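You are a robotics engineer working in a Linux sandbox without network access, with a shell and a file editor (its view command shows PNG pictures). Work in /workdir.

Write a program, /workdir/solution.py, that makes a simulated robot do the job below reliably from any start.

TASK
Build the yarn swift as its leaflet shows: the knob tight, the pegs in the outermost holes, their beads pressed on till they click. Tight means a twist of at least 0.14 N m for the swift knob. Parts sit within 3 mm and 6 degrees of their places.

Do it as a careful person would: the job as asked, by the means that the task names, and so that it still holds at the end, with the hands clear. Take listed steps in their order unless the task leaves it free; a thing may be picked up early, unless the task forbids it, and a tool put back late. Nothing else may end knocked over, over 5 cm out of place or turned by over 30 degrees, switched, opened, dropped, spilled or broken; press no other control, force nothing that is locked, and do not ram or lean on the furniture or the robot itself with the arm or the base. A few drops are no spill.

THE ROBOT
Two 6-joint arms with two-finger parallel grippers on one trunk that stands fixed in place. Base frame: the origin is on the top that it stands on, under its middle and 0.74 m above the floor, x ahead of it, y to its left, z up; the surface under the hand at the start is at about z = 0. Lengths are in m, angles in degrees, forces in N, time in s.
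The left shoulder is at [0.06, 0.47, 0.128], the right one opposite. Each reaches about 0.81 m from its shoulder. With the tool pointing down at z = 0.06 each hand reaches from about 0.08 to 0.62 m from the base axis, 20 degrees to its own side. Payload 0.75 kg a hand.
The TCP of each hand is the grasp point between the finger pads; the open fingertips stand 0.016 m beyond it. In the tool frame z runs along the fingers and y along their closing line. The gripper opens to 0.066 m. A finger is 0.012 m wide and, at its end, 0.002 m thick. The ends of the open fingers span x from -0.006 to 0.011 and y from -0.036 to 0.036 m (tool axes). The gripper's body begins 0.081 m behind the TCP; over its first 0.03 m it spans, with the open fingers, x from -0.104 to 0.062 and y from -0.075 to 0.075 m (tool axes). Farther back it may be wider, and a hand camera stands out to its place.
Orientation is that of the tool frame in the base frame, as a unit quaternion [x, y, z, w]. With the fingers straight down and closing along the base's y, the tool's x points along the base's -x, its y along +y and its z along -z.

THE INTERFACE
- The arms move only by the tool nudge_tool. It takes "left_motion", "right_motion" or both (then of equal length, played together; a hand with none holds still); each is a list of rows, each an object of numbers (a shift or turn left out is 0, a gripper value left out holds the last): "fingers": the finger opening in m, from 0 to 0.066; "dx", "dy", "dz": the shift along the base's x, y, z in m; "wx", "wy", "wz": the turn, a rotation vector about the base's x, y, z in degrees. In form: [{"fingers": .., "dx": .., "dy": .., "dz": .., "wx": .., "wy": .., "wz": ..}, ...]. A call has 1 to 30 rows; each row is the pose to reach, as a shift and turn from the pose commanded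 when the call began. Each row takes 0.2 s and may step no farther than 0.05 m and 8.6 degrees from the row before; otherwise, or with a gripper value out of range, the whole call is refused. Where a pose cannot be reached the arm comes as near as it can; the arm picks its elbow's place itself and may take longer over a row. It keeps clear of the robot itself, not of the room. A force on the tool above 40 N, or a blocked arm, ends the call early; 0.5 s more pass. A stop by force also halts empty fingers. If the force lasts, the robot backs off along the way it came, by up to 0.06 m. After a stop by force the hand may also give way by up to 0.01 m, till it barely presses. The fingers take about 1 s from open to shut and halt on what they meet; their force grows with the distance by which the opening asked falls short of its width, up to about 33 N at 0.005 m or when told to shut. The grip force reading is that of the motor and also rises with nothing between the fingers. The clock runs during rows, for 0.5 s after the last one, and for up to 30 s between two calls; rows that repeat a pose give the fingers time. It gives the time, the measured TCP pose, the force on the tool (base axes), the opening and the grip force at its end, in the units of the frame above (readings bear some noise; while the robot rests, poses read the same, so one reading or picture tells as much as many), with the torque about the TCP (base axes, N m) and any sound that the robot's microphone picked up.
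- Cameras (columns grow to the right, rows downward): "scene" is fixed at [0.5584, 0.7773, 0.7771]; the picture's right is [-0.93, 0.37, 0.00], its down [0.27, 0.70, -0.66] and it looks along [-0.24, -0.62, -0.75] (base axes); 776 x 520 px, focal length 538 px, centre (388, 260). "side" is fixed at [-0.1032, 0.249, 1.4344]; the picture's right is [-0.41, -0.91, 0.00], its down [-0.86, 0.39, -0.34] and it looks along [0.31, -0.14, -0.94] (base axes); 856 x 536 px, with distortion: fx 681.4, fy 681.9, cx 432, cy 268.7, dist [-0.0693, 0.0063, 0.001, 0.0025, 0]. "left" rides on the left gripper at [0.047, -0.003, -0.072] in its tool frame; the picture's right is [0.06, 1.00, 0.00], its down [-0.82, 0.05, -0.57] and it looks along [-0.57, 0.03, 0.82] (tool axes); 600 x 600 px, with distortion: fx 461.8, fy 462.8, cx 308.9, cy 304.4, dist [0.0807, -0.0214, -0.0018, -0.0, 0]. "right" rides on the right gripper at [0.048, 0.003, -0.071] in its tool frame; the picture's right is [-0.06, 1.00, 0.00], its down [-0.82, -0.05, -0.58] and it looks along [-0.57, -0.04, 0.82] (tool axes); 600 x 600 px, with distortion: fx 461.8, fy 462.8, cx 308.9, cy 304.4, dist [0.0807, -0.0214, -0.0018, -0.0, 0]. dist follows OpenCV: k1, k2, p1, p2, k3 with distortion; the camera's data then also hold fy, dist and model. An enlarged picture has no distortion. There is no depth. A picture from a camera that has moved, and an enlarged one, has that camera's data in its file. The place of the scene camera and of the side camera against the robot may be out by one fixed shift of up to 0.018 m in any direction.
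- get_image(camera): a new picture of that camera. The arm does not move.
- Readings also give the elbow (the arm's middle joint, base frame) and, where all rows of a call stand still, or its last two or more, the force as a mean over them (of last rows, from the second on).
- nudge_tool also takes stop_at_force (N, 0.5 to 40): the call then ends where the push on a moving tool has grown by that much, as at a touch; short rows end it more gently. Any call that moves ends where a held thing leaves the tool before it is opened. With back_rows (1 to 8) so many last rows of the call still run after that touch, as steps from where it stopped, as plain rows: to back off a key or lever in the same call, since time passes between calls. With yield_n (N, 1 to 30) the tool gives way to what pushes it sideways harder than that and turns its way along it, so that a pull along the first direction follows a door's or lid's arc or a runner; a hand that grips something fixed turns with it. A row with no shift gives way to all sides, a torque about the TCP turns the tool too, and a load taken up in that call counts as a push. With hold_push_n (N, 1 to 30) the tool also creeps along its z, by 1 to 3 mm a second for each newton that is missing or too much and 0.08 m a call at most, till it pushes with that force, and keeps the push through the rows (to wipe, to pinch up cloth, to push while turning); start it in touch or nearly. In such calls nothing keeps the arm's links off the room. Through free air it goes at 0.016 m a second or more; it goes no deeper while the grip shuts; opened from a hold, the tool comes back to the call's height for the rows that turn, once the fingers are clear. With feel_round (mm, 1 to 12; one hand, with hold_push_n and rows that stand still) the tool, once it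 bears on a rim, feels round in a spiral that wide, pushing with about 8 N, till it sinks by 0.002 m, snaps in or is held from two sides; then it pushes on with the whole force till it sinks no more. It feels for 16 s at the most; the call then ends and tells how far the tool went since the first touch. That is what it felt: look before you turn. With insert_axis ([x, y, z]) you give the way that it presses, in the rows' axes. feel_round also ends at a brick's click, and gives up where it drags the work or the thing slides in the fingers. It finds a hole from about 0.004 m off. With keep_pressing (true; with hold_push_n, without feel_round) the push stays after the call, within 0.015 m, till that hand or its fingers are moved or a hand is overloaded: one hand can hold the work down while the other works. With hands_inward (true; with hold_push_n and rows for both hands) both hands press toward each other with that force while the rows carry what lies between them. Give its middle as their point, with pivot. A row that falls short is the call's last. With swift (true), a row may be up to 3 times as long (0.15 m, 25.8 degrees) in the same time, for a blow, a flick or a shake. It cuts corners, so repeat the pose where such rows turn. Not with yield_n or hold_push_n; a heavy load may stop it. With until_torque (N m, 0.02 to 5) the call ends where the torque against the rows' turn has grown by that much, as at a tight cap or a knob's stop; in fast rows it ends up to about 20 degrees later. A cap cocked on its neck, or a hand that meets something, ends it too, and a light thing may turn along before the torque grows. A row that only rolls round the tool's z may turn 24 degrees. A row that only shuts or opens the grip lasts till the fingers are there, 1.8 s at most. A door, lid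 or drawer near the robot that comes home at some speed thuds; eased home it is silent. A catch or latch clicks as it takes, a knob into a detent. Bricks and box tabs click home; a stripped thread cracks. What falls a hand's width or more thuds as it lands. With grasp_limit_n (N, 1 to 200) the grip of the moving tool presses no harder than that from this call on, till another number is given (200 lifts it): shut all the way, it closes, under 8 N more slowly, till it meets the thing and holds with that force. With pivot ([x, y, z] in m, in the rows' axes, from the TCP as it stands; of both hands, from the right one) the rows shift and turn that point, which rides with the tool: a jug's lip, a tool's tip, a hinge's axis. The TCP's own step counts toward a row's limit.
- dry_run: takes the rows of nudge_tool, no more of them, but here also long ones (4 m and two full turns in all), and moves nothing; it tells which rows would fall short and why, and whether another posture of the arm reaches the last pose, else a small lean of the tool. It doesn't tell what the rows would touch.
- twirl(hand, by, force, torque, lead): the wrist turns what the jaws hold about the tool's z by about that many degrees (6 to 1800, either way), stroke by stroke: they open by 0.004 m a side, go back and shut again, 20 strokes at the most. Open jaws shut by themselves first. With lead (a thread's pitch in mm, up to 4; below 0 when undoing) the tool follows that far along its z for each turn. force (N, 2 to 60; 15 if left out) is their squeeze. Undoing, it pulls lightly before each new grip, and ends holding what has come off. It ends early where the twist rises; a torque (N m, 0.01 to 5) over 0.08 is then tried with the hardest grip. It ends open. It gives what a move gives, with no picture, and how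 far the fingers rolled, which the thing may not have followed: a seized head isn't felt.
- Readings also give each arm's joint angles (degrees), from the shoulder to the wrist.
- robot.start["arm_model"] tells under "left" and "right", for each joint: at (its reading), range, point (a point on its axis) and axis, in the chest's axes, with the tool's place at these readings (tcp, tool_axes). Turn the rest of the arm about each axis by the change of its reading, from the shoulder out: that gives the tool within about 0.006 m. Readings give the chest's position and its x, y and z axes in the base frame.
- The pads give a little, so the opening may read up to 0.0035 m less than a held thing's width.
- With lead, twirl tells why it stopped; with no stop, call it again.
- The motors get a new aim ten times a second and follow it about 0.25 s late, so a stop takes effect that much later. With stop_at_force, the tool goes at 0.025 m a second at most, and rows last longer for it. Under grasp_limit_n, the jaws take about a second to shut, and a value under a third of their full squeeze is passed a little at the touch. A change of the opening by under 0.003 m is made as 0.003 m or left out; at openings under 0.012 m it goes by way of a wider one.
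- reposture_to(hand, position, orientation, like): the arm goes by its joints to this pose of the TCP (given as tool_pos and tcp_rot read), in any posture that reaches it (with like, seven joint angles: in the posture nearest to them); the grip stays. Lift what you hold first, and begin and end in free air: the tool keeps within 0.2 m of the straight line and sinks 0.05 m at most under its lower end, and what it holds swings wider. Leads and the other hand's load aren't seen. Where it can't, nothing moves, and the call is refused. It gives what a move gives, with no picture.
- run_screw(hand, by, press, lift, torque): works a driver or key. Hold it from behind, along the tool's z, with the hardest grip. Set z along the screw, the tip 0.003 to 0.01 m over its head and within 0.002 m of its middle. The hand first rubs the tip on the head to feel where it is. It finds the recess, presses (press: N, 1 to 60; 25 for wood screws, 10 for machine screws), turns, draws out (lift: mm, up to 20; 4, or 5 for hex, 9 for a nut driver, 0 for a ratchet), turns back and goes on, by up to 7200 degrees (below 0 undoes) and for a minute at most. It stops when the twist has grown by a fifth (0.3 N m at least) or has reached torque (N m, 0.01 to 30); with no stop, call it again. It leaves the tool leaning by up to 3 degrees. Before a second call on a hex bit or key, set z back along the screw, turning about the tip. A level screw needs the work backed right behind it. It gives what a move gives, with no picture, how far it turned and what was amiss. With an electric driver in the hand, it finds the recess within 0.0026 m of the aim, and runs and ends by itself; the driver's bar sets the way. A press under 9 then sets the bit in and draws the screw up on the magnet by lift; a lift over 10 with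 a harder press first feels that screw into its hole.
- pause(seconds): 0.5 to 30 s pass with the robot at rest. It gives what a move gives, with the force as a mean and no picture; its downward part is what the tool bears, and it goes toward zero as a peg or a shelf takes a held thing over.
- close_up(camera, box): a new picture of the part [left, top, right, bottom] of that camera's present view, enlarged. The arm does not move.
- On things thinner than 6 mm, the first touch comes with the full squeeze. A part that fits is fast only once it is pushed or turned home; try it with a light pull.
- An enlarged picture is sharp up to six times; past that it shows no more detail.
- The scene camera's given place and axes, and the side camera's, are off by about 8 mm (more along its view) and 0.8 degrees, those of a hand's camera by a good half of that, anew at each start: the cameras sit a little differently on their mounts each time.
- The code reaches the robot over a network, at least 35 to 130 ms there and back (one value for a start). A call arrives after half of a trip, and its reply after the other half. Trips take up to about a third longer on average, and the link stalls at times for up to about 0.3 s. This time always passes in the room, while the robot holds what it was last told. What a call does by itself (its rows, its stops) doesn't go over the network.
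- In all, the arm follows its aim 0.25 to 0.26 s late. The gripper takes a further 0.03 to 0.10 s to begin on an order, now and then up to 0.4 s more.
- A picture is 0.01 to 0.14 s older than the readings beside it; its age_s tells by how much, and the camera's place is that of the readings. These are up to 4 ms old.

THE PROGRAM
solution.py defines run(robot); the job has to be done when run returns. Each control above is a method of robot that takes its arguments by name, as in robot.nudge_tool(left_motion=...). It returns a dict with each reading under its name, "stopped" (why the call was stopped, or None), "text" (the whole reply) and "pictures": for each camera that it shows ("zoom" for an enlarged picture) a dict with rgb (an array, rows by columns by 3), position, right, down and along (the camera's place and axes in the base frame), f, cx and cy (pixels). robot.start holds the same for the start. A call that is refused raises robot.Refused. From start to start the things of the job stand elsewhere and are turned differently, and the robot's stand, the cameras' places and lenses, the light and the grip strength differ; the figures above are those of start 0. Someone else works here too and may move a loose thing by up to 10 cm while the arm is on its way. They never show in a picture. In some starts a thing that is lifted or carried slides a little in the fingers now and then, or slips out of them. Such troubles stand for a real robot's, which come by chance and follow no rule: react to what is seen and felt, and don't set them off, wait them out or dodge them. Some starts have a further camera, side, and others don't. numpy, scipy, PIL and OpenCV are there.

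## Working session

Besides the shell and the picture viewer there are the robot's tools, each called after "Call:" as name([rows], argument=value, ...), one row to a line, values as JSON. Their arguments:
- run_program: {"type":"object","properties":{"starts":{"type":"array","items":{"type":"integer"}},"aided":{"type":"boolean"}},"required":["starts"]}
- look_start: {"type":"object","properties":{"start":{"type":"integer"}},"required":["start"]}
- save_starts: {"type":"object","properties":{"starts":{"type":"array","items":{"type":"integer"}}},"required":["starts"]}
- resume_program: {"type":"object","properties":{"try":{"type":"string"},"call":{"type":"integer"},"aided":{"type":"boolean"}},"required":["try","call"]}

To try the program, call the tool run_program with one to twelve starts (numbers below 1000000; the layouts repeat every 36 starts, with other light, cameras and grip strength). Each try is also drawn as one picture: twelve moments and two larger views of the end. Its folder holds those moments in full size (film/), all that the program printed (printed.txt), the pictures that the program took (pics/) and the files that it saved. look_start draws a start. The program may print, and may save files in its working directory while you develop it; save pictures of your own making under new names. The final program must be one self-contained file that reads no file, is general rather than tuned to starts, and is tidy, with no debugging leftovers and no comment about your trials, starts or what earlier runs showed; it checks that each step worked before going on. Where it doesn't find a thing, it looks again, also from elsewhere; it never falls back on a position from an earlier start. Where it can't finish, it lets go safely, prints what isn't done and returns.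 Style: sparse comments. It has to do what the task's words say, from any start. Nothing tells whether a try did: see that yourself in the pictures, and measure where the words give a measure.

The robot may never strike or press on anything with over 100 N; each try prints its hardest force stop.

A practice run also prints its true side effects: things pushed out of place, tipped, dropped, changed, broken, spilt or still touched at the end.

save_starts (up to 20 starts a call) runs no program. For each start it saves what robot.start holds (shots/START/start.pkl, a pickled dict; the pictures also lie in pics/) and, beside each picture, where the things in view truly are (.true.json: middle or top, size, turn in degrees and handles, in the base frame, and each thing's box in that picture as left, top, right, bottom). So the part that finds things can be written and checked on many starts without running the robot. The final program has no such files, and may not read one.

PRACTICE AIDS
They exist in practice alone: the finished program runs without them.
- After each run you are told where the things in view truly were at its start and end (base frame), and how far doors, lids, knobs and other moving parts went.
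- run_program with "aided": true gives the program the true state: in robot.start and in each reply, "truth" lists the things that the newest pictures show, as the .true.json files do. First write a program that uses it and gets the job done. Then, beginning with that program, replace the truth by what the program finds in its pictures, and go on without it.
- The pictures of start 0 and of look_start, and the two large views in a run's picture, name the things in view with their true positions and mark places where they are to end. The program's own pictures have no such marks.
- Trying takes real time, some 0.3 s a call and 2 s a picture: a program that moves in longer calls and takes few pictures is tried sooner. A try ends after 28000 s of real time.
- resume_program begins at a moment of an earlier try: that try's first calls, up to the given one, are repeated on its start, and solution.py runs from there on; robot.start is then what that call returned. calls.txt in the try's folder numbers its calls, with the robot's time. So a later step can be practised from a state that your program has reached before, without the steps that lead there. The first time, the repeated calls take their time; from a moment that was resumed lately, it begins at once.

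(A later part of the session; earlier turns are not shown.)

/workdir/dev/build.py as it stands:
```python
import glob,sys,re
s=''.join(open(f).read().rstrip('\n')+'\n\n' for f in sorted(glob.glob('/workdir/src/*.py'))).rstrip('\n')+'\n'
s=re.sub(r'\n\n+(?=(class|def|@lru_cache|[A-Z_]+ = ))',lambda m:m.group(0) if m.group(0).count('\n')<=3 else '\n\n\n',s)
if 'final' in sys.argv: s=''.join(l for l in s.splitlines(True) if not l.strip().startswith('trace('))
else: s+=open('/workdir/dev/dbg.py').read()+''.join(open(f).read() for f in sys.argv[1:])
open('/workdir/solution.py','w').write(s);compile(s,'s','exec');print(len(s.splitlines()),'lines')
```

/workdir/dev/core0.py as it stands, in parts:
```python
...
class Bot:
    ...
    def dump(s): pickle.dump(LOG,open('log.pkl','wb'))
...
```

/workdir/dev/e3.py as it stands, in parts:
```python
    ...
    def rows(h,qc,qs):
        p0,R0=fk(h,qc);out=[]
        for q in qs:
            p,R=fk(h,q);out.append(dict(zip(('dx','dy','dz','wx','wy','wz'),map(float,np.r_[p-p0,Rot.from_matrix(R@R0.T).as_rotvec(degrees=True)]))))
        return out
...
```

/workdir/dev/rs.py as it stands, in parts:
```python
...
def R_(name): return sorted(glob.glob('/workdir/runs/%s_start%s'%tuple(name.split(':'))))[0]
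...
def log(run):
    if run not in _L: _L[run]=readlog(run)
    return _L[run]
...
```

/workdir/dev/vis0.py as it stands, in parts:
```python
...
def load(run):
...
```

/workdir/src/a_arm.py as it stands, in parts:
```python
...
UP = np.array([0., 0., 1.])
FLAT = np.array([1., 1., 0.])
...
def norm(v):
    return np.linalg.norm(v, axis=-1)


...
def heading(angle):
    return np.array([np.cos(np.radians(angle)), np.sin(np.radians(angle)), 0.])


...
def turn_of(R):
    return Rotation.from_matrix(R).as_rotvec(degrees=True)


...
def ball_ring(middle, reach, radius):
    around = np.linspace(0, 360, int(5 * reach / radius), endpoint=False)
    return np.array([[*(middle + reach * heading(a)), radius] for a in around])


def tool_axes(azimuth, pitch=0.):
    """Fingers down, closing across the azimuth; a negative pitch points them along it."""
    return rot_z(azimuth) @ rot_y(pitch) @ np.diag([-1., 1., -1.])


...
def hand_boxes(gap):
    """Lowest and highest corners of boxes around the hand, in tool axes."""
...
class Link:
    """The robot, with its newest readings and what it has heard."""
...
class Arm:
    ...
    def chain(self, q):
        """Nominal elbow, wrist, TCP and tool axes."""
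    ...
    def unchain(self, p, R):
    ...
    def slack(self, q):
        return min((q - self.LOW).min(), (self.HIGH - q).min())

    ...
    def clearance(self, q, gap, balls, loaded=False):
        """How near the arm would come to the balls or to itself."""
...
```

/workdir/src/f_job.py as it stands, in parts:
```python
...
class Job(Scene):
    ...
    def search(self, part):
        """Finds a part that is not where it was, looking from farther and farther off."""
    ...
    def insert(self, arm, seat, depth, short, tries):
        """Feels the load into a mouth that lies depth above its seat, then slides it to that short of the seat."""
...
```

```bash
cd /workdir; python3 - <<'E'
import pickle,re
o=pickle.load(open('runs/036_start0/dry.pkl','rb'))
seen=set()
for d,roll,pitch,qs,t in o:
    if 'every row' in t: continue
    k=re.sub(r'[\d.]+','#',t)[:80]
    print(d,roll,pitch,qs[-1].round(0)[1:5],t[:170] if k not in seen else re.findall(r'rows? [\d ,to-]+',t)[:1]);seen.add(k)
E
```

```text
0.1 0 0 [-36. 166.   0.  50.] right hand would fall short: row 3, 4, 5, 6, 7, 8, 9 (row 3: the arm would meet the robot's body; short by 0.006 m and 0.0 degrees; no clear posture reaches the last pose
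0.1 0 -20 [-66. 176.   0.  49.] ['row 3, 4, 5, 6, 7, 8, 9 ']
0.1 0 15 [-20. 159.  -0.  56.] ['row 3, 4, 5, 6, 7, 8, 9 ']
0.1 45 0 [-36. 166.   0.  50.] ['row 3, 4, 5, 6, 7, 8, 9 ']
0.1 45 -20 [-44. 172.  25.  54.] ['row 3, 4, 5, 6, 7, 8, 9 ']
0.1 45 15 [-22. 160.  -9.  55.] ['row 3, 4, 5, 6, 7, 8, 9 ']
0.1 90 0 [-36. 166.   0.  50.] ['row 3, 4, 5, 6, 7, 8, 9 ']
0.1 90 -20 [-26. 164.  20.  55.] ['row 3, 4, 5, 6, 7, 8, 9 ']
0.1 90 15 [-30. 165. -17.  53.] ['row 3, 4, 5, 6, 7, 8, 9 ']
0.1 135 0 [-36. 166.   0.  50.] right hand would fall short: row 1, 2, 3, 4, 5, 6, 7, 8, 9 (row 1: joint 6 at its end (1 is at the shoulder); short by 0.085 m and 52.0 degrees; no clear posture reaches 
0.1 135 -20 [-18. 158.  11.  58.] ['row 1, 2, 3, 4, 5, 6, 7, 8, 9 ']
0.1 135 15 [-44. 171. -19.  51.] ['row 1, 2, 3, 4, 5, 6, 7, 8, 9 ']
0.1 165 0 [-36. 166.   0.  50.] ['row 1, 2, 3, 4, 5, 6, 7, 8, 9 ']
0.1 165 -20 [-15. 156.   4.  59.] ['row 1, 2, 3, 4, 5, 6, 7, 8, 9 ']
0.1 165 15 [-55. 174. -10.  49.] ['row 1, 2, 3, 4, 5, 6, 7, 8, 9 ']
0.12 0 0 [-30. 163.   0.  47.] ['row 3, 4, 5, 6, 7, 8, 9 ']
0.12 0 -20 [-53. 174.  -0.  39.] right hand would fall short: row 4, 5, 6, 7, 8, 9 (row 4: the arm would meet the robot's body; short by 0.018 m and 0.0 degrees; no clear posture reaches the last pose fr
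0.12 0 15 [-16. 155.  -0.  56.] ['row 3, 4, 5, 6, 7, 8, 9 ']
0.12 45 0 [-30. 163.   0.  47.] ['row 3, 4, 5, 6, 7, 8, 9 ']
0.12 45 -20 [-37. 170.  27.  47.] ['row 3, 4, 5, 6, 7, 8, 9 ']
0.12 45 15 [-18. 157. -10.  54.] ['row 3, 4, 5, 6, 7, 8, 9 ']
0.12 90 0 [-30. 163.   0.  47.] ['row 3, 4, 5, 6, 7, 8, 9 ']
0.12 90 -20 [-22. 161.  22.  53.] ['row 3, 4, 5, 6, 7, 8, 9 ']
0.12 90 15 [-25. 162. -18.  50.] ['row 3, 4, 5, 6, 7, 8, 9 ']
0.12 135 0 [-30. 163.   0.  47.] ['row 1, 2, 3, 4, 5, 6, 7, 8, 9 ']
0.12 135 -20 [-14. 155.  11.  57.] ['row 1, 2, 3, 4, 5, 6, 7, 8, 9 ']
0.12 135 15 [-37. 169. -20.  45.] ['row 1, 2, 3, 4, 5, 6, 7, 8, 9 ']
0.12 165 0 [-30. 163.   0.  47.] ['row 1, 2, 3, 4, 5, 6, 7, 8, 9 ']
0.12 165 -20 [-11. 153.   4.  59.] ['row 1, 2, 3, 4, 5, 6, 7, 8, 9 ']
0.12 165 15 [-45. 171. -10.  41.] ['row 1, 2, 3, 4, 5, 6, 7, 8, 9 ']
0.14 0 -20 [-43. 172.   0.  31.] right hand would fall short: row 5, 6, 7, 8, 9 (row 5: the arm would meet the robot's body; short by 0.005 m and 0.0 degrees; no clear posture reaches the last pose from 
0.14 45 0 [-25. 160.   0.  45.] ['row 3, 4, 5, 6, 7, 8, 9 ']
0.14 45 -20 [-31. 167.  29.  42.] ['row 4, 5, 6, 7, 8, 9 ']
0.14 45 15 [-14. 153. -10.  53.] ['row 4, 5, 6, 7, 8, 9 ']
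0.14 90 0 [-25. 160.   0.  45.] ['row 3, 4, 5, 6, 7, 8, 9 ']
0.14 90 -20 [-18. 158.  23.  51.] ['row 3, 4, 5, 6, 7, 8, 9 ']
0.14 90 15 [-21. 159. -19.  48.] ['row 3, 4, 5, 6, 7, 8, 9 ']
0.14 135 0 [-25. 160.   0.  45.] ['row 1, 2, 3, 4, 5, 6, 7, 8, 9 ']
0.14 135 -20 [-10. 151.  12.  57.] ['row 1, 2, 3, 4, 5, 6, 7, 8, 9 ']
0.14 135 15 [-31. 166. -21.  41.] ['row 1, 2, 3, 4, 5, 6, 7, 8, 9 ']
0.14 165 0 [-25. 160.   0.  45.] ['row 1, 2, 3, 4, 5, 6, 7, 8, 9 ']
0.14 165 -20 [ -8. 149.   4.  59.] ['row 1, 2, 3, 4, 5, 6, 7, 8, 9 ']
0.14 165 15 [-37. 169. -10.  35.] ['row 1, 2, 3, 4, 5, 6, 7, 8, 9 ']
0.16 0 -20 [-35. 169.   0.  26.] right hand would fall short: row 8, 9 (row 8: the arm would meet the robot's body; short by 0.01 m and 0.0 degrees; no clear posture reaches the last pose from here; it d
0.16 45 0 [-20. 157.   0.  43.] right hand would fall short: row 7, 8, 9 (row 7: the arm would meet the robot's body; short by 0.012 m and 0.0 degrees; no clear posture reaches the last pose from here; 
0.16 45 -20 [-26. 164.  31.  38.] ['row 5, 6, 7, 8, 9 ']
0.16 90 0 [-20. 157.   0.  43.] ['row 5, 6, 7, 8, 9 ']
0.16 90 -20 [-14. 155.  24.  50.] ['row 4, 5, 6, 7, 8, 9 ']
0.16 90 15 [-16. 156. -20.  47.] ['row 5, 6, 7, 8, 9 ']
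0.16 135 0 [-20. 157.   0.  43.] ['row 1, 2, 3, 4, 5, 6, 7, 8, 9 ']
0.16 135 -20 [ -7. 148.  12.  57.] ['row 1, 2, 3, 4, 5, 6, 7, 8, 9 ']
0.16 135 15 [-26. 163. -22.  38.] ['row 1, 2, 3, 4, 5, 6, 7, 8, 9 ']
0.16 165 0 [-20. 157.   0.  43.] ['row 1, 2, 3, 4, 5, 6, 7, 8, 9 ']
0.16 165 -20 [ -4. 145.   4.  59.] ['row 1, 2, 3, 4, 5, 6, 7, 8, 9 ']
0.16 165 15 [-31. 166. -11.  32.] ['row 1, 2, 3, 4, 5, 6, 7, 8, 9 ']
0.18 0 -20 [-29. 166.  -0.  23.] ['row 8, 9 ']
0.18 45 -20 [-21. 161.  32.  36.] right hand would fall short: row 6, 7, 8, 9 (row 6: the arm would meet the robot's body; short by 0.005 m and 0.0 degrees; no clear posture reaches the last pose from her
0.18 135 0 [-15. 153.   0.  42.] ['row 1, 2, 3, 4, 5, 6, 7, 8, 9 ']
0.18 135 -20 [ -3. 144.  13.  57.] ['row 1, 2, 3, 4, 5, 6, 7, 8, 9 ']
0.18 135 15 [-21. 159. -22.  36.] ['row 1, 2, 3, 4, 5, 6, 7, 8, 9 ']
0.18 165 0 [-15. 153.   0.  42.] ['row 1, 2, 3, 4, 5, 6, 7, 8, 9 ']
0.18 165 -20 [ -1. 141.   4.  60.] ['row 1, 2, 3, 4, 5, 6, 7, 8, 9 ']
0.18 165 15 [-25. 162. -11.  29.] ['row 1, 2, 3, 4, 5, 6, 7, 8, 9 ']
0.2 0 -20 [-23. 163.   0.  21.] ['row 8, 9 ']
0.2 135 0 [-12. 149.   0.  42.] ['row 1, 2, 3, 4, 5, 6, 7, 8, 9 ']
0.2 135 -20 [ -0. 140.  13.  58.] ['row 1, 2, 3, 4, 5, 6, 7, 8, 9 ']
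0.2 135 15 [-16. 156. -23.  35.] ['row 1, 2, 3, 4, 5, 6, 7, 8, 9 ']
0.2 165 0 [-12. 149.   0.  42.] ['row 1, 2, 3, 4, 5, 6, 7, 8, 9 ']
0.2 165 -20 [  2. 137.   4.  61.] ['row 1, 2, 3, 4, 5, 6, 7, 8, 9 ']
0.2 165 15 [-20. 159. -11.  28.] ['row 1, 2, 3, 4, 5, 6, 7, 8, 9 ']
```

```bash
cd /workdir/dev; cat > /tmp/q.py <<'E'
import sys,re; sys.path.insert(0,'/workdir/dev')
from rs import *
o=pickle.load(open('../runs/036_start0/dry.pkl','rb'))
L=log(R_('035:0'))
class Rb: start=L[0][2]
arm=Arm(Link(Rb),'right');rows=[]
for d,roll,pitch,qs,t in o:
    if roll>90: continue
    bad=[int(x) for x in re.findall(r'\d+',re.search(r'row [\d ,]+',t).group(0))] if 'every' not in t else []
    for i,q in enumerate(qs):
        if arm.slack(q)<0: continue
        if bad and i+1>bad[0]+1: continue
        el,wr,p,R=arm.chain(q);low,high=hand_boxes(.066)
        def dist(B):
            P=(B-p)@R;return norm(np.maximum(np.maximum(low-P[:,None],P[:,None]-high),0))
        z=np.arange(0,.17,.02);B=arm.shoulder*FLAT+z[:,None]*UP;D=dist(B).min(1)
        U=dist(np.linspace(arm.shoulder,el,8)).min(1)
        rows.append((i+1 in bad,d,roll,pitch,i,D,U,arm.clearance(q,.066,np.array([[9,9,9,.01]])),q))
ok=[r for r in rows if not r[0]];bad=[r for r in rows if r[0]]
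print('min dist of ok, per base height',np.min([r[5] for r in ok],0),'upper',np.min([r[6] for r in ok],0))
m=np.min([r[5] for r in ok],0);mu=np.min([r[6] for r in ok],0)
for r in bad: print(r[1:5],'base excess %.3f at %d'%((r[5]-m).min(),(r[5]-m).argmin()),'up %.3f at %d'%((r[6]-mu).min(),(r[6]-mu).argmin()),'mine %.3f'%r[7],r[8].round(0)[1:5]) if r[7]>.001 else 0
print('ok mine min',sorted(round(r[7],3) for r in ok)[:12])
E
python3 /tmp/q.py
```

```text
min dist of ok, per base height [0.1077 0.0946 0.0843 0.0747 0.0647 0.0509 0.0396 0.0307 0.0173] upper [0.0368 0.0424 0.0644 0.0957 0.1274 0.1597 0.196  0.2287]
(0.1, 0, 15, 2) base excess 0.012 at 0 up 0.026 at 7 mine 0.020 [-34. 149.  -0.  80.]
(0.1, 0, 15, 3) base excess 0.001 at 0 up 0.023 at 7 mine 0.009 [-32. 152.  -0.  75.]
(0.12, 0, 0, 2) base excess 0.029 at 0 up 0.022 at 7 mine 0.011 [-44. 152.   0.  71.]
(0.12, 0, 0, 3) base excess 0.019 at 0 up 0.021 at 6 mine 0.004 [-41. 156.   0.  66.]
(0.12, 0, 15, 2) base excess 0.027 at 0 up 0.025 at 7 mine 0.036 [-30. 146.  -0.  78.]
(0.12, 0, 15, 3) base excess 0.017 at 0 up 0.023 at 7 mine 0.028 [-27. 149.  -0.  73.]
(0.12, 45, 0, 2) base excess 0.006 at 3 up 0.006 at 7 mine 0.007 [-44. 152.   0.  71.]
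(0.12, 45, 0, 3) base excess -0.004 at 0 up 0.004 at 6 mine 0.007 [-41. 156.   0.  66.]
(0.12, 45, 15, 2) base excess 0.007 at 0 up 0.010 at 7 mine 0.014 [-32. 148.  -8.  77.]
(0.12, 45, 15, 3) base excess -0.005 at 0 up 0.009 at 7 mine 0.017 [-29. 151.  -8.  72.]
(0.12, 90, -20, 2) base excess 0.001 at 0 up 0.008 at 7 mine 0.002 [-37. 152.  18.  76.]
(0.14, 45, 0, 2) base excess 0.023 at 0 up 0.005 at 7 mine 0.026 [-38. 150.   0.  68.]
(0.14, 45, 0, 3) base excess 0.012 at 0 up 0.005 at 7 mine 0.024 [-36. 153.   0.  63.]
(0.14, 45, 15, 3) base excess 0.011 at 0 up 0.008 at 7 mine 0.035 [-25. 148.  -9.  70.]
(0.14, 45, 15, 4) base excess 0.003 at 0 up 0.008 at 7 mine 0.033 [-22. 150.  -9.  65.]
(0.14, 90, 0, 2) base excess 0.018 at 0 up 0.021 at 7 mine 0.017 [-38. 150.   0.  68.]
(0.14, 90, 0, 3) base excess 0.008 at 0 up 0.020 at 7 mine 0.011 [-36. 153.   0.  63.]
(0.14, 90, -20, 2) base excess 0.017 at 0 up 0.008 at 7 mine 0.018 [-33. 149.  19.  73.]
(0.14, 90, -20, 3) base excess 0.007 at 0 up 0.006 at 7 mine 0.012 [-30. 152.  19.  68.]
(0.14, 90, 15, 2) base excess 0.018 at 0 up 0.010 at 7 mine 0.018 [-35. 150. -15.  71.]
(0.14, 90, 15, 3) base excess 0.007 at 0 up 0.008 at 7 mine 0.011 [-32. 152. -15.  66.]
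(0.16, 45, 0, 6) base excess 0.007 at 0 up 0.004 at 6 mine 0.041 [-24. 155.   0.  49.]
(0.16, 45, 0, 7) base excess 0.003 at 0 up 0.005 at 6 mine 0.041 [-22. 156.   0.  46.]
(0.16, 45, -20, 4) base excess 0.007 at 0 up 0.014 at 6 mine 0.013 [-36. 160.  24.  51.]
(0.16, 45, -20, 5) base excess 0.001 at 0 up 0.014 at 6 mine 0.013 [-33. 161.  25.  48.]
(0.16, 90, 0, 4) base excess 0.015 at 0 up 0.020 at 7 mine 0.030 [-28. 152.   0.  55.]
(0.16, 90, 0, 5) base excess 0.010 at 0 up 0.019 at 6 mine 0.030 [-26. 154.   0.  52.]
(0.16, 90, -20, 3) base excess 0.023 at 0 up 0.006 at 7 mine 0.031 [-26. 149.  20.  66.]
(0.16, 90, -20, 4) base excess 0.013 at 0 up 0.006 at 7 mine 0.030 [-22. 152.  21.  60.]
(0.16, 90, 15, 4) base excess 0.014 at 0 up 0.008 at 7 mine 0.030 [-24. 152. -17.  58.]
(0.16, 90, 15, 5) base excess 0.010 at 0 up 0.008 at 6 mine 0.030 [-23. 153. -17.  55.]
(0.18, 0, -20, 7) base excess 0.009 at 0 up 0.013 at 4 mine 0.033 [-31. 165.  -0.  26.]
(0.18, 0, -20, 8) base excess 0.005 at 0 up 0.013 at 4 mine 0.032 [-29. 166.  -0.  23.]
(0.18, 45, -20, 5) base excess 0.019 at 0 up 0.015 at 6 mine 0.033 [-28. 158.  26.  44.]
(0.18, 45, -20, 6) base excess 0.015 at 0 up 0.016 at 6 mine 0.034 [-26. 159.  28.  41.]
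(0.2, 0, -20, 7) base excess 0.026 at 0 up 0.019 at 4 mine 0.053 [-26. 162.   0.  24.]
(0.2, 0, -20, 8) base excess 0.022 at 0 up 0.018 at 4 mine 0.051 [-23. 163.   0.  21.]
ok mine min [np.float64(-0.018), np.float64(-0.018), np.float64(-0.014), np.float64(-0.011), np.float64(-0.011), np.float64(-0.011), np.float64(-0.007), np.float64(-0.006), np.float64(-0.002), np.float64(0.0), np.float64(-0.0), np.float64(0.001)]
```

```bash
cd /workdir; cat > dev/x2.py <<'E'

def run(robot):
    link=Link(robot);arm=Arm(link,'right');out=[]
    p0,R0=arm.chain(arm.command)[2:]
    for az in -20,0,22,45,68,90,110:
        for roll in 0,-45,-90,45:
            for pitch,z in (0,.015),(0,.06),(-20,.015),(15,.015),(30,.02):
                R=tool_axes(az+roll,pitch);rows=[];qs=[];ds=np.arange(.25,.069,-.01)
                for d in ds:
                    p=arm.shoulder*FLAT+d*heading(az)+z*UP;qs.append(arm.unchain(p,R))
                    rows.append(dict(zip(('dx','dy','dz','wx','wy','wz'),np.r_[p-p0,turn_of(R@R0.T)].tolist()),fingers=.055))
                try: r=robot.dry_run(right_motion=rows);t=r['text']
                except robot.Refused as e: t='REF '+str(e)
                out.append((az,roll,pitch,z,ds,np.array(qs),t))
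    pickle.dump(out,open('dry.pkl','wb'));print([k for k in r if 'left' not in k and 'right' not in k])
E
python3 dev/build.py dev/x2.py
```

```text
1970 lines
```

Call:
run_program(starts=[0])

```text
start 0: the program ran to its end; ended at 13 s after 140 calls; force stops 0; side effects: none; picture: runs/037_start0/film.png
truly, at the start (base frame, m): swift foot middle [0.279, 0.108, 0.059], turned -100.0 degrees; turned column middle [0.441, 0.106, 0.025], turned 169.0 degrees; bearing ring middle [0.083, -0.176, 0.005], turned 120.0 degrees; brass collar middle [0.462, -0.024, 0.005], turned -145.0 degrees; teal swift arm middle [0.406, 0.277, 0.008], turned -6.0 degrees; orange swift arm middle [0.36, 0.425, 0.008], turned 157.0 degrees; swift peg middle [0.39, -0.084, 0.054], turned -95.0 degrees; swift peg middle [0.385, -0.133, 0.054], turned -95.0 degrees; swift peg middle [0.381, -0.183, 0.054], turned -95.0 degrees; swift peg middle [0.377, -0.233, 0.054], turned -95.0 degrees; swift knob middle [0.155, -0.369, 0.01], turned -49.0 degrees; peg bead middle [0.496, -0.256, 0.012], turned -15.0 degrees; peg bead middle [0.196, -0.298, 0.012], turned -23.0 degrees; peg bead middle [0.181, -0.071, 0.012], turned -147.0 degrees; peg bead middle [0.128, -0.08, 0.012], turned 24.0 degrees; peg holder middle [0.383, -0.158, 0.01], turned -95.0 degrees
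truly, at the end (base frame, m): swift foot middle [0.279, 0.108, 0.059], turned -100.0 degrees; turned column middle [0.441, 0.106, 0.025], turned 169.0 degrees; bearing ring middle [0.083, -0.176, 0.005], turned 120.0 degrees; brass collar middle [0.462, -0.024, 0.005], turned -145.0 degrees; teal swift arm middle [0.406, 0.277, 0.008], turned -6.0 degrees; orange swift arm middle [0.36, 0.425, 0.008], turned 157.0 degrees; swift peg middle [0.39, -0.084, 0.054], turned -95.0 degrees; swift peg middle [0.385, -0.133, 0.054], turned -95.0 degrees; swift peg middle [0.381, -0.183, 0.054], turned -95.0 degrees; swift peg middle [0.377, -0.233, 0.054], turned -95.0 degrees; swift knob middle [0.155, -0.369, 0.01], turned -49.0 degrees; peg bead middle [0.496, -0.256, 0.012], turned -15.0 degrees; peg bead middle [0.196, -0.298, 0.012], turned -23.0 degrees; peg bead middle [0.181, -0.071, 0.012], turned -147.0 degrees; peg bead middle [0.128, -0.08, 0.012], turned 24.0 degrees; peg holder middle [0.383, -0.158, 0.01], turned -95.0 degrees
['stopped', 'text', 'pictures']
```

```bash
cd /workdir; python3 - <<'E'
import pickle,re
o=pickle.load(open('runs/037_start0/dry.pkl','rb'));T={}
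for az,roll,pitch,z,ds,qs,t in o:
    if 'every row' in t: v='<70'
    else:
        b=int(re.search(r'row (\d+)',t).group(1));v='%3d%s'%(round(ds[b-1]*1000)+10,'' if 'body' in t[:200] else 'j')
    T.setdefault((pitch,z,roll),[]).append(v)
for k in sorted(T): print(k,T[k])
E
```

```text
(-20, 0.015, -90) ['180', '180', '180', '180', '180', '190', '190']
(-20, 0.015, -45) ['200', '200', '190', '200', '190', '180', '200']
(-20, 0.015, 0) ['210', '200', '210', '210', '200', '200', '210']
(-20, 0.015, 45) ['190', '180', '190', '190', '180', '190', '200']
(0, 0.015, -90) ['180', '180', '180', '180', '170', '170', '180']
(0, 0.015, -45) ['180', '180', '170', '180', '180', '160', '170']
(0, 0.015, 0) ['140', '140', '140', '140', '140', '140', '140']
(0, 0.015, 45) ['170', '170', '180', '170', '160', '170', '180']
(0, 0.06, -90) ['170', '160', '170', '170', '160', '160', '170']
(0, 0.06, -45) ['160', '160', '160', '160', '160', '150', '160']
(0, 0.06, 0) ['130', '130', '130', '130', '130', '130', '120']
(0, 0.06, 45) ['160', '160', '160', '160', '150', '160', '160']
(15, 0.015, -90) ['180', '180', '180', '180', '170', '170', '180']
(15, 0.015, -45) ['170', '170', '160', '170', '170', '150', '160']
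(15, 0.015, 0) ['130', '130', '130', '130', '130', '120', '120']
(15, 0.015, 45) ['160', '160', '170', '160', '160', '160', '160']
(30, 0.02, -90) ['190', '190', '180', '180', '190', '180', '180']
(30, 0.02, -45) ['160', '160', '150', '150', '150', '140', '150']
(30, 0.02, 0) ['130', '120', '120', '120', '120', '120', '120']
(30, 0.02, 45) ['150', '150', '150', '150', '150', '150', '150']
```

```bash
cd /workdir/dev; cat > /tmp/q.py <<'E'
import sys,re; sys.path.insert(0,'/workdir/dev')
from rs import *
o=pickle.load(open('../runs/037_start0/dry.pkl','rb'));T={}
for az,roll,pitch,z,ds,qs,t in o:
    b=int(re.search(r'row (\d+)',t).group(1));T.setdefault((pitch,z,roll),[]).append(ds[b-1]+.005)
low,high=hand_boxes(.055);res=[]
for r in np.arange(.06,.125,.005):
  for rho in .02,.03:
    for h in np.arange(.02,.11,.01):
        B=ball_ring(h*UP,r-rho,rho);e=[]
        for (pitch,z,roll),v in T.items():
            R=tool_axes(roll,pitch);ds=np.arange(.25,.07,-.002)
            P=(B[None,:,:3]-(ds[:,None]*[1,0,0]+z*UP)[:,None])@R
            D=norm(np.maximum(np.maximum(low-P[:,:,None],P[:,:,None]-high),0)).min((1,2))-rho
            e.append((ds[np.argmax(D<0)] if (D<0).any() else .07)-np.mean(v))
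        e=np.array(e);res.append((np.sqrt((e**2).mean()),r,rho,h,e))
res.sort(key=lambda x:x[0])
print(list(T))
for x in res[:4]: print(np.round(x[:4],3),(x[4]*1000).round())
E
python3 /tmp/q.py
```

```text
[(0, 0.015, 0), (0, 0.06, 0), (-20, 0.015, 0), (15, 0.015, 0), (30, 0.02, 0), (0, 0.015, -45), (0, 0.06, -45), (-20, 0.015, -45), (15, 0.015, -45), (30, 0.02, -45), (0, 0.015, -90), (0, 0.06, -90), (-20, 0.015, -90), (15, 0.015, -90), (30, 0.02, -90), (0, 0.015, 45), (0, 0.06, 45), (-20, 0.015, 45), (15, 0.015, 45), (30, 0.02, 45)]
[0.005 0.115 0.03  0.05 ] [ -1.  -2.  -5.   4.   2.  -3.  -6.  -7.  -3.   4.  -4.  -7. -10.  -4. -11.  -0.  -6.  -2.  -0.   5.]
[0.005 0.12  0.03  0.05 ] [ 5.  2. -1. 10.  8.  1. -2. -1.  3. 10.  2. -3. -4.  2. -5.  4. -2.  4.  6. 11.]
[0.005 0.115 0.02  0.06 ] [ 3.  6. -3.  6.  6. -1.  2.  3.  3. 10. -4. -3. -6. -4. -7.  2.  2.  8.  6. 11.]
[0.006 0.12  0.03  0.04 ] [ 5. -2. -7.  8. 10.  1. -8. -5.  1.  6.  2. -9. -4.  2. -7.  4. -8.  0.  4.  7.]
```

```bash
cd /workdir/dev; cat > /tmp/q.py <<'E'
import sys,re; sys.path.insert(0,'/workdir/dev')
from rs import *
L=log(R_('035:5'));last={}
for l in L[525:]:
    d=l[2]
    if d.get('truth') and d['pictures']:
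        s=' '.join('%s%s/%d'%(t['name'][-3:],(np.array(t['centre'])*1000).round().astype(int).tolist(),t['tilt']) for t in d['truth'] if t['name'] in('swift peg','peg bead') and (t['tilt']>3))
        if s and s!=last and d['n']<900: print(d['n'],d['stack'][4:6],s.replace(', ',','))
        last=s
E
python3 /tmp/q.py | cut -c1-200 | head -40; OMP_NUM_THREADS=1 python3 rs.py s450 035:5 539 543 556 595 605 783 808 035:13 166
```

```text
539 ['attempt', 'build'] peg[277,148,125]/4 ead[279,146,177]/25
543 ['attempt', 'build'] ead[279,144,178]/21
556 ['attempt', 'build'] ead[280,141,180]/28
566 ['recover', 'attempt'] ead[280,139,183]/30
580 ['attempt', 'build'] ead[281,141,179]/28
595 ['attempt', 'build'] ead[435,133,12]/103
752 ['attempt', 'build'] peg[272,-161,127]/9 ead[435,133,12]/103 ead[269,-168,175]/9
758 ['set_bead', 'attempt'] ead[435,133,12]/103
783 ['set_bead', 'attempt'] peg[276,141,127]/7 peg[274,152,160]/10 ead[435,133,12]/103 ead[281,147,207]/10
808 ['set_bead', 'attempt'] peg[275,142,126]/5 peg[272,154,156]/9 ead[435,133,12]/103 ead[278,149,204]/9
826 ['set_bead', 'attempt'] peg[271,157,155]/12 ead[435,133,12]/103 ead[279,150,202]/12
846 ['set_bead', 'attempt'] peg[275,143,126]/4 peg[269,156,156]/16 ead[435,133,12]/103 ead[279,147,202]/16
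879 ['recover', 'attempt'] peg[242,434,250]/15 ead[435,133,12]/103 ead[255,433,296]/15
883 ['attempt', 'build'] peg[243,413,23]/66 ead[435,133,12]/103 ead[283,394,43]/65
888 ['attempt', 'build'] peg[236,413,10]/87 ead[435,133,12]/103 ead[280,392,13]/87
894 ['set_bead', 'attempt'] peg[237,415,11]/85 ead[435,133,12]/103 ead[279,392,15]/85
898 ['set_bead', 'attempt'] peg[210,452,294]/83 ead[435,133,12]/103 ead[253,432,299]/83
```

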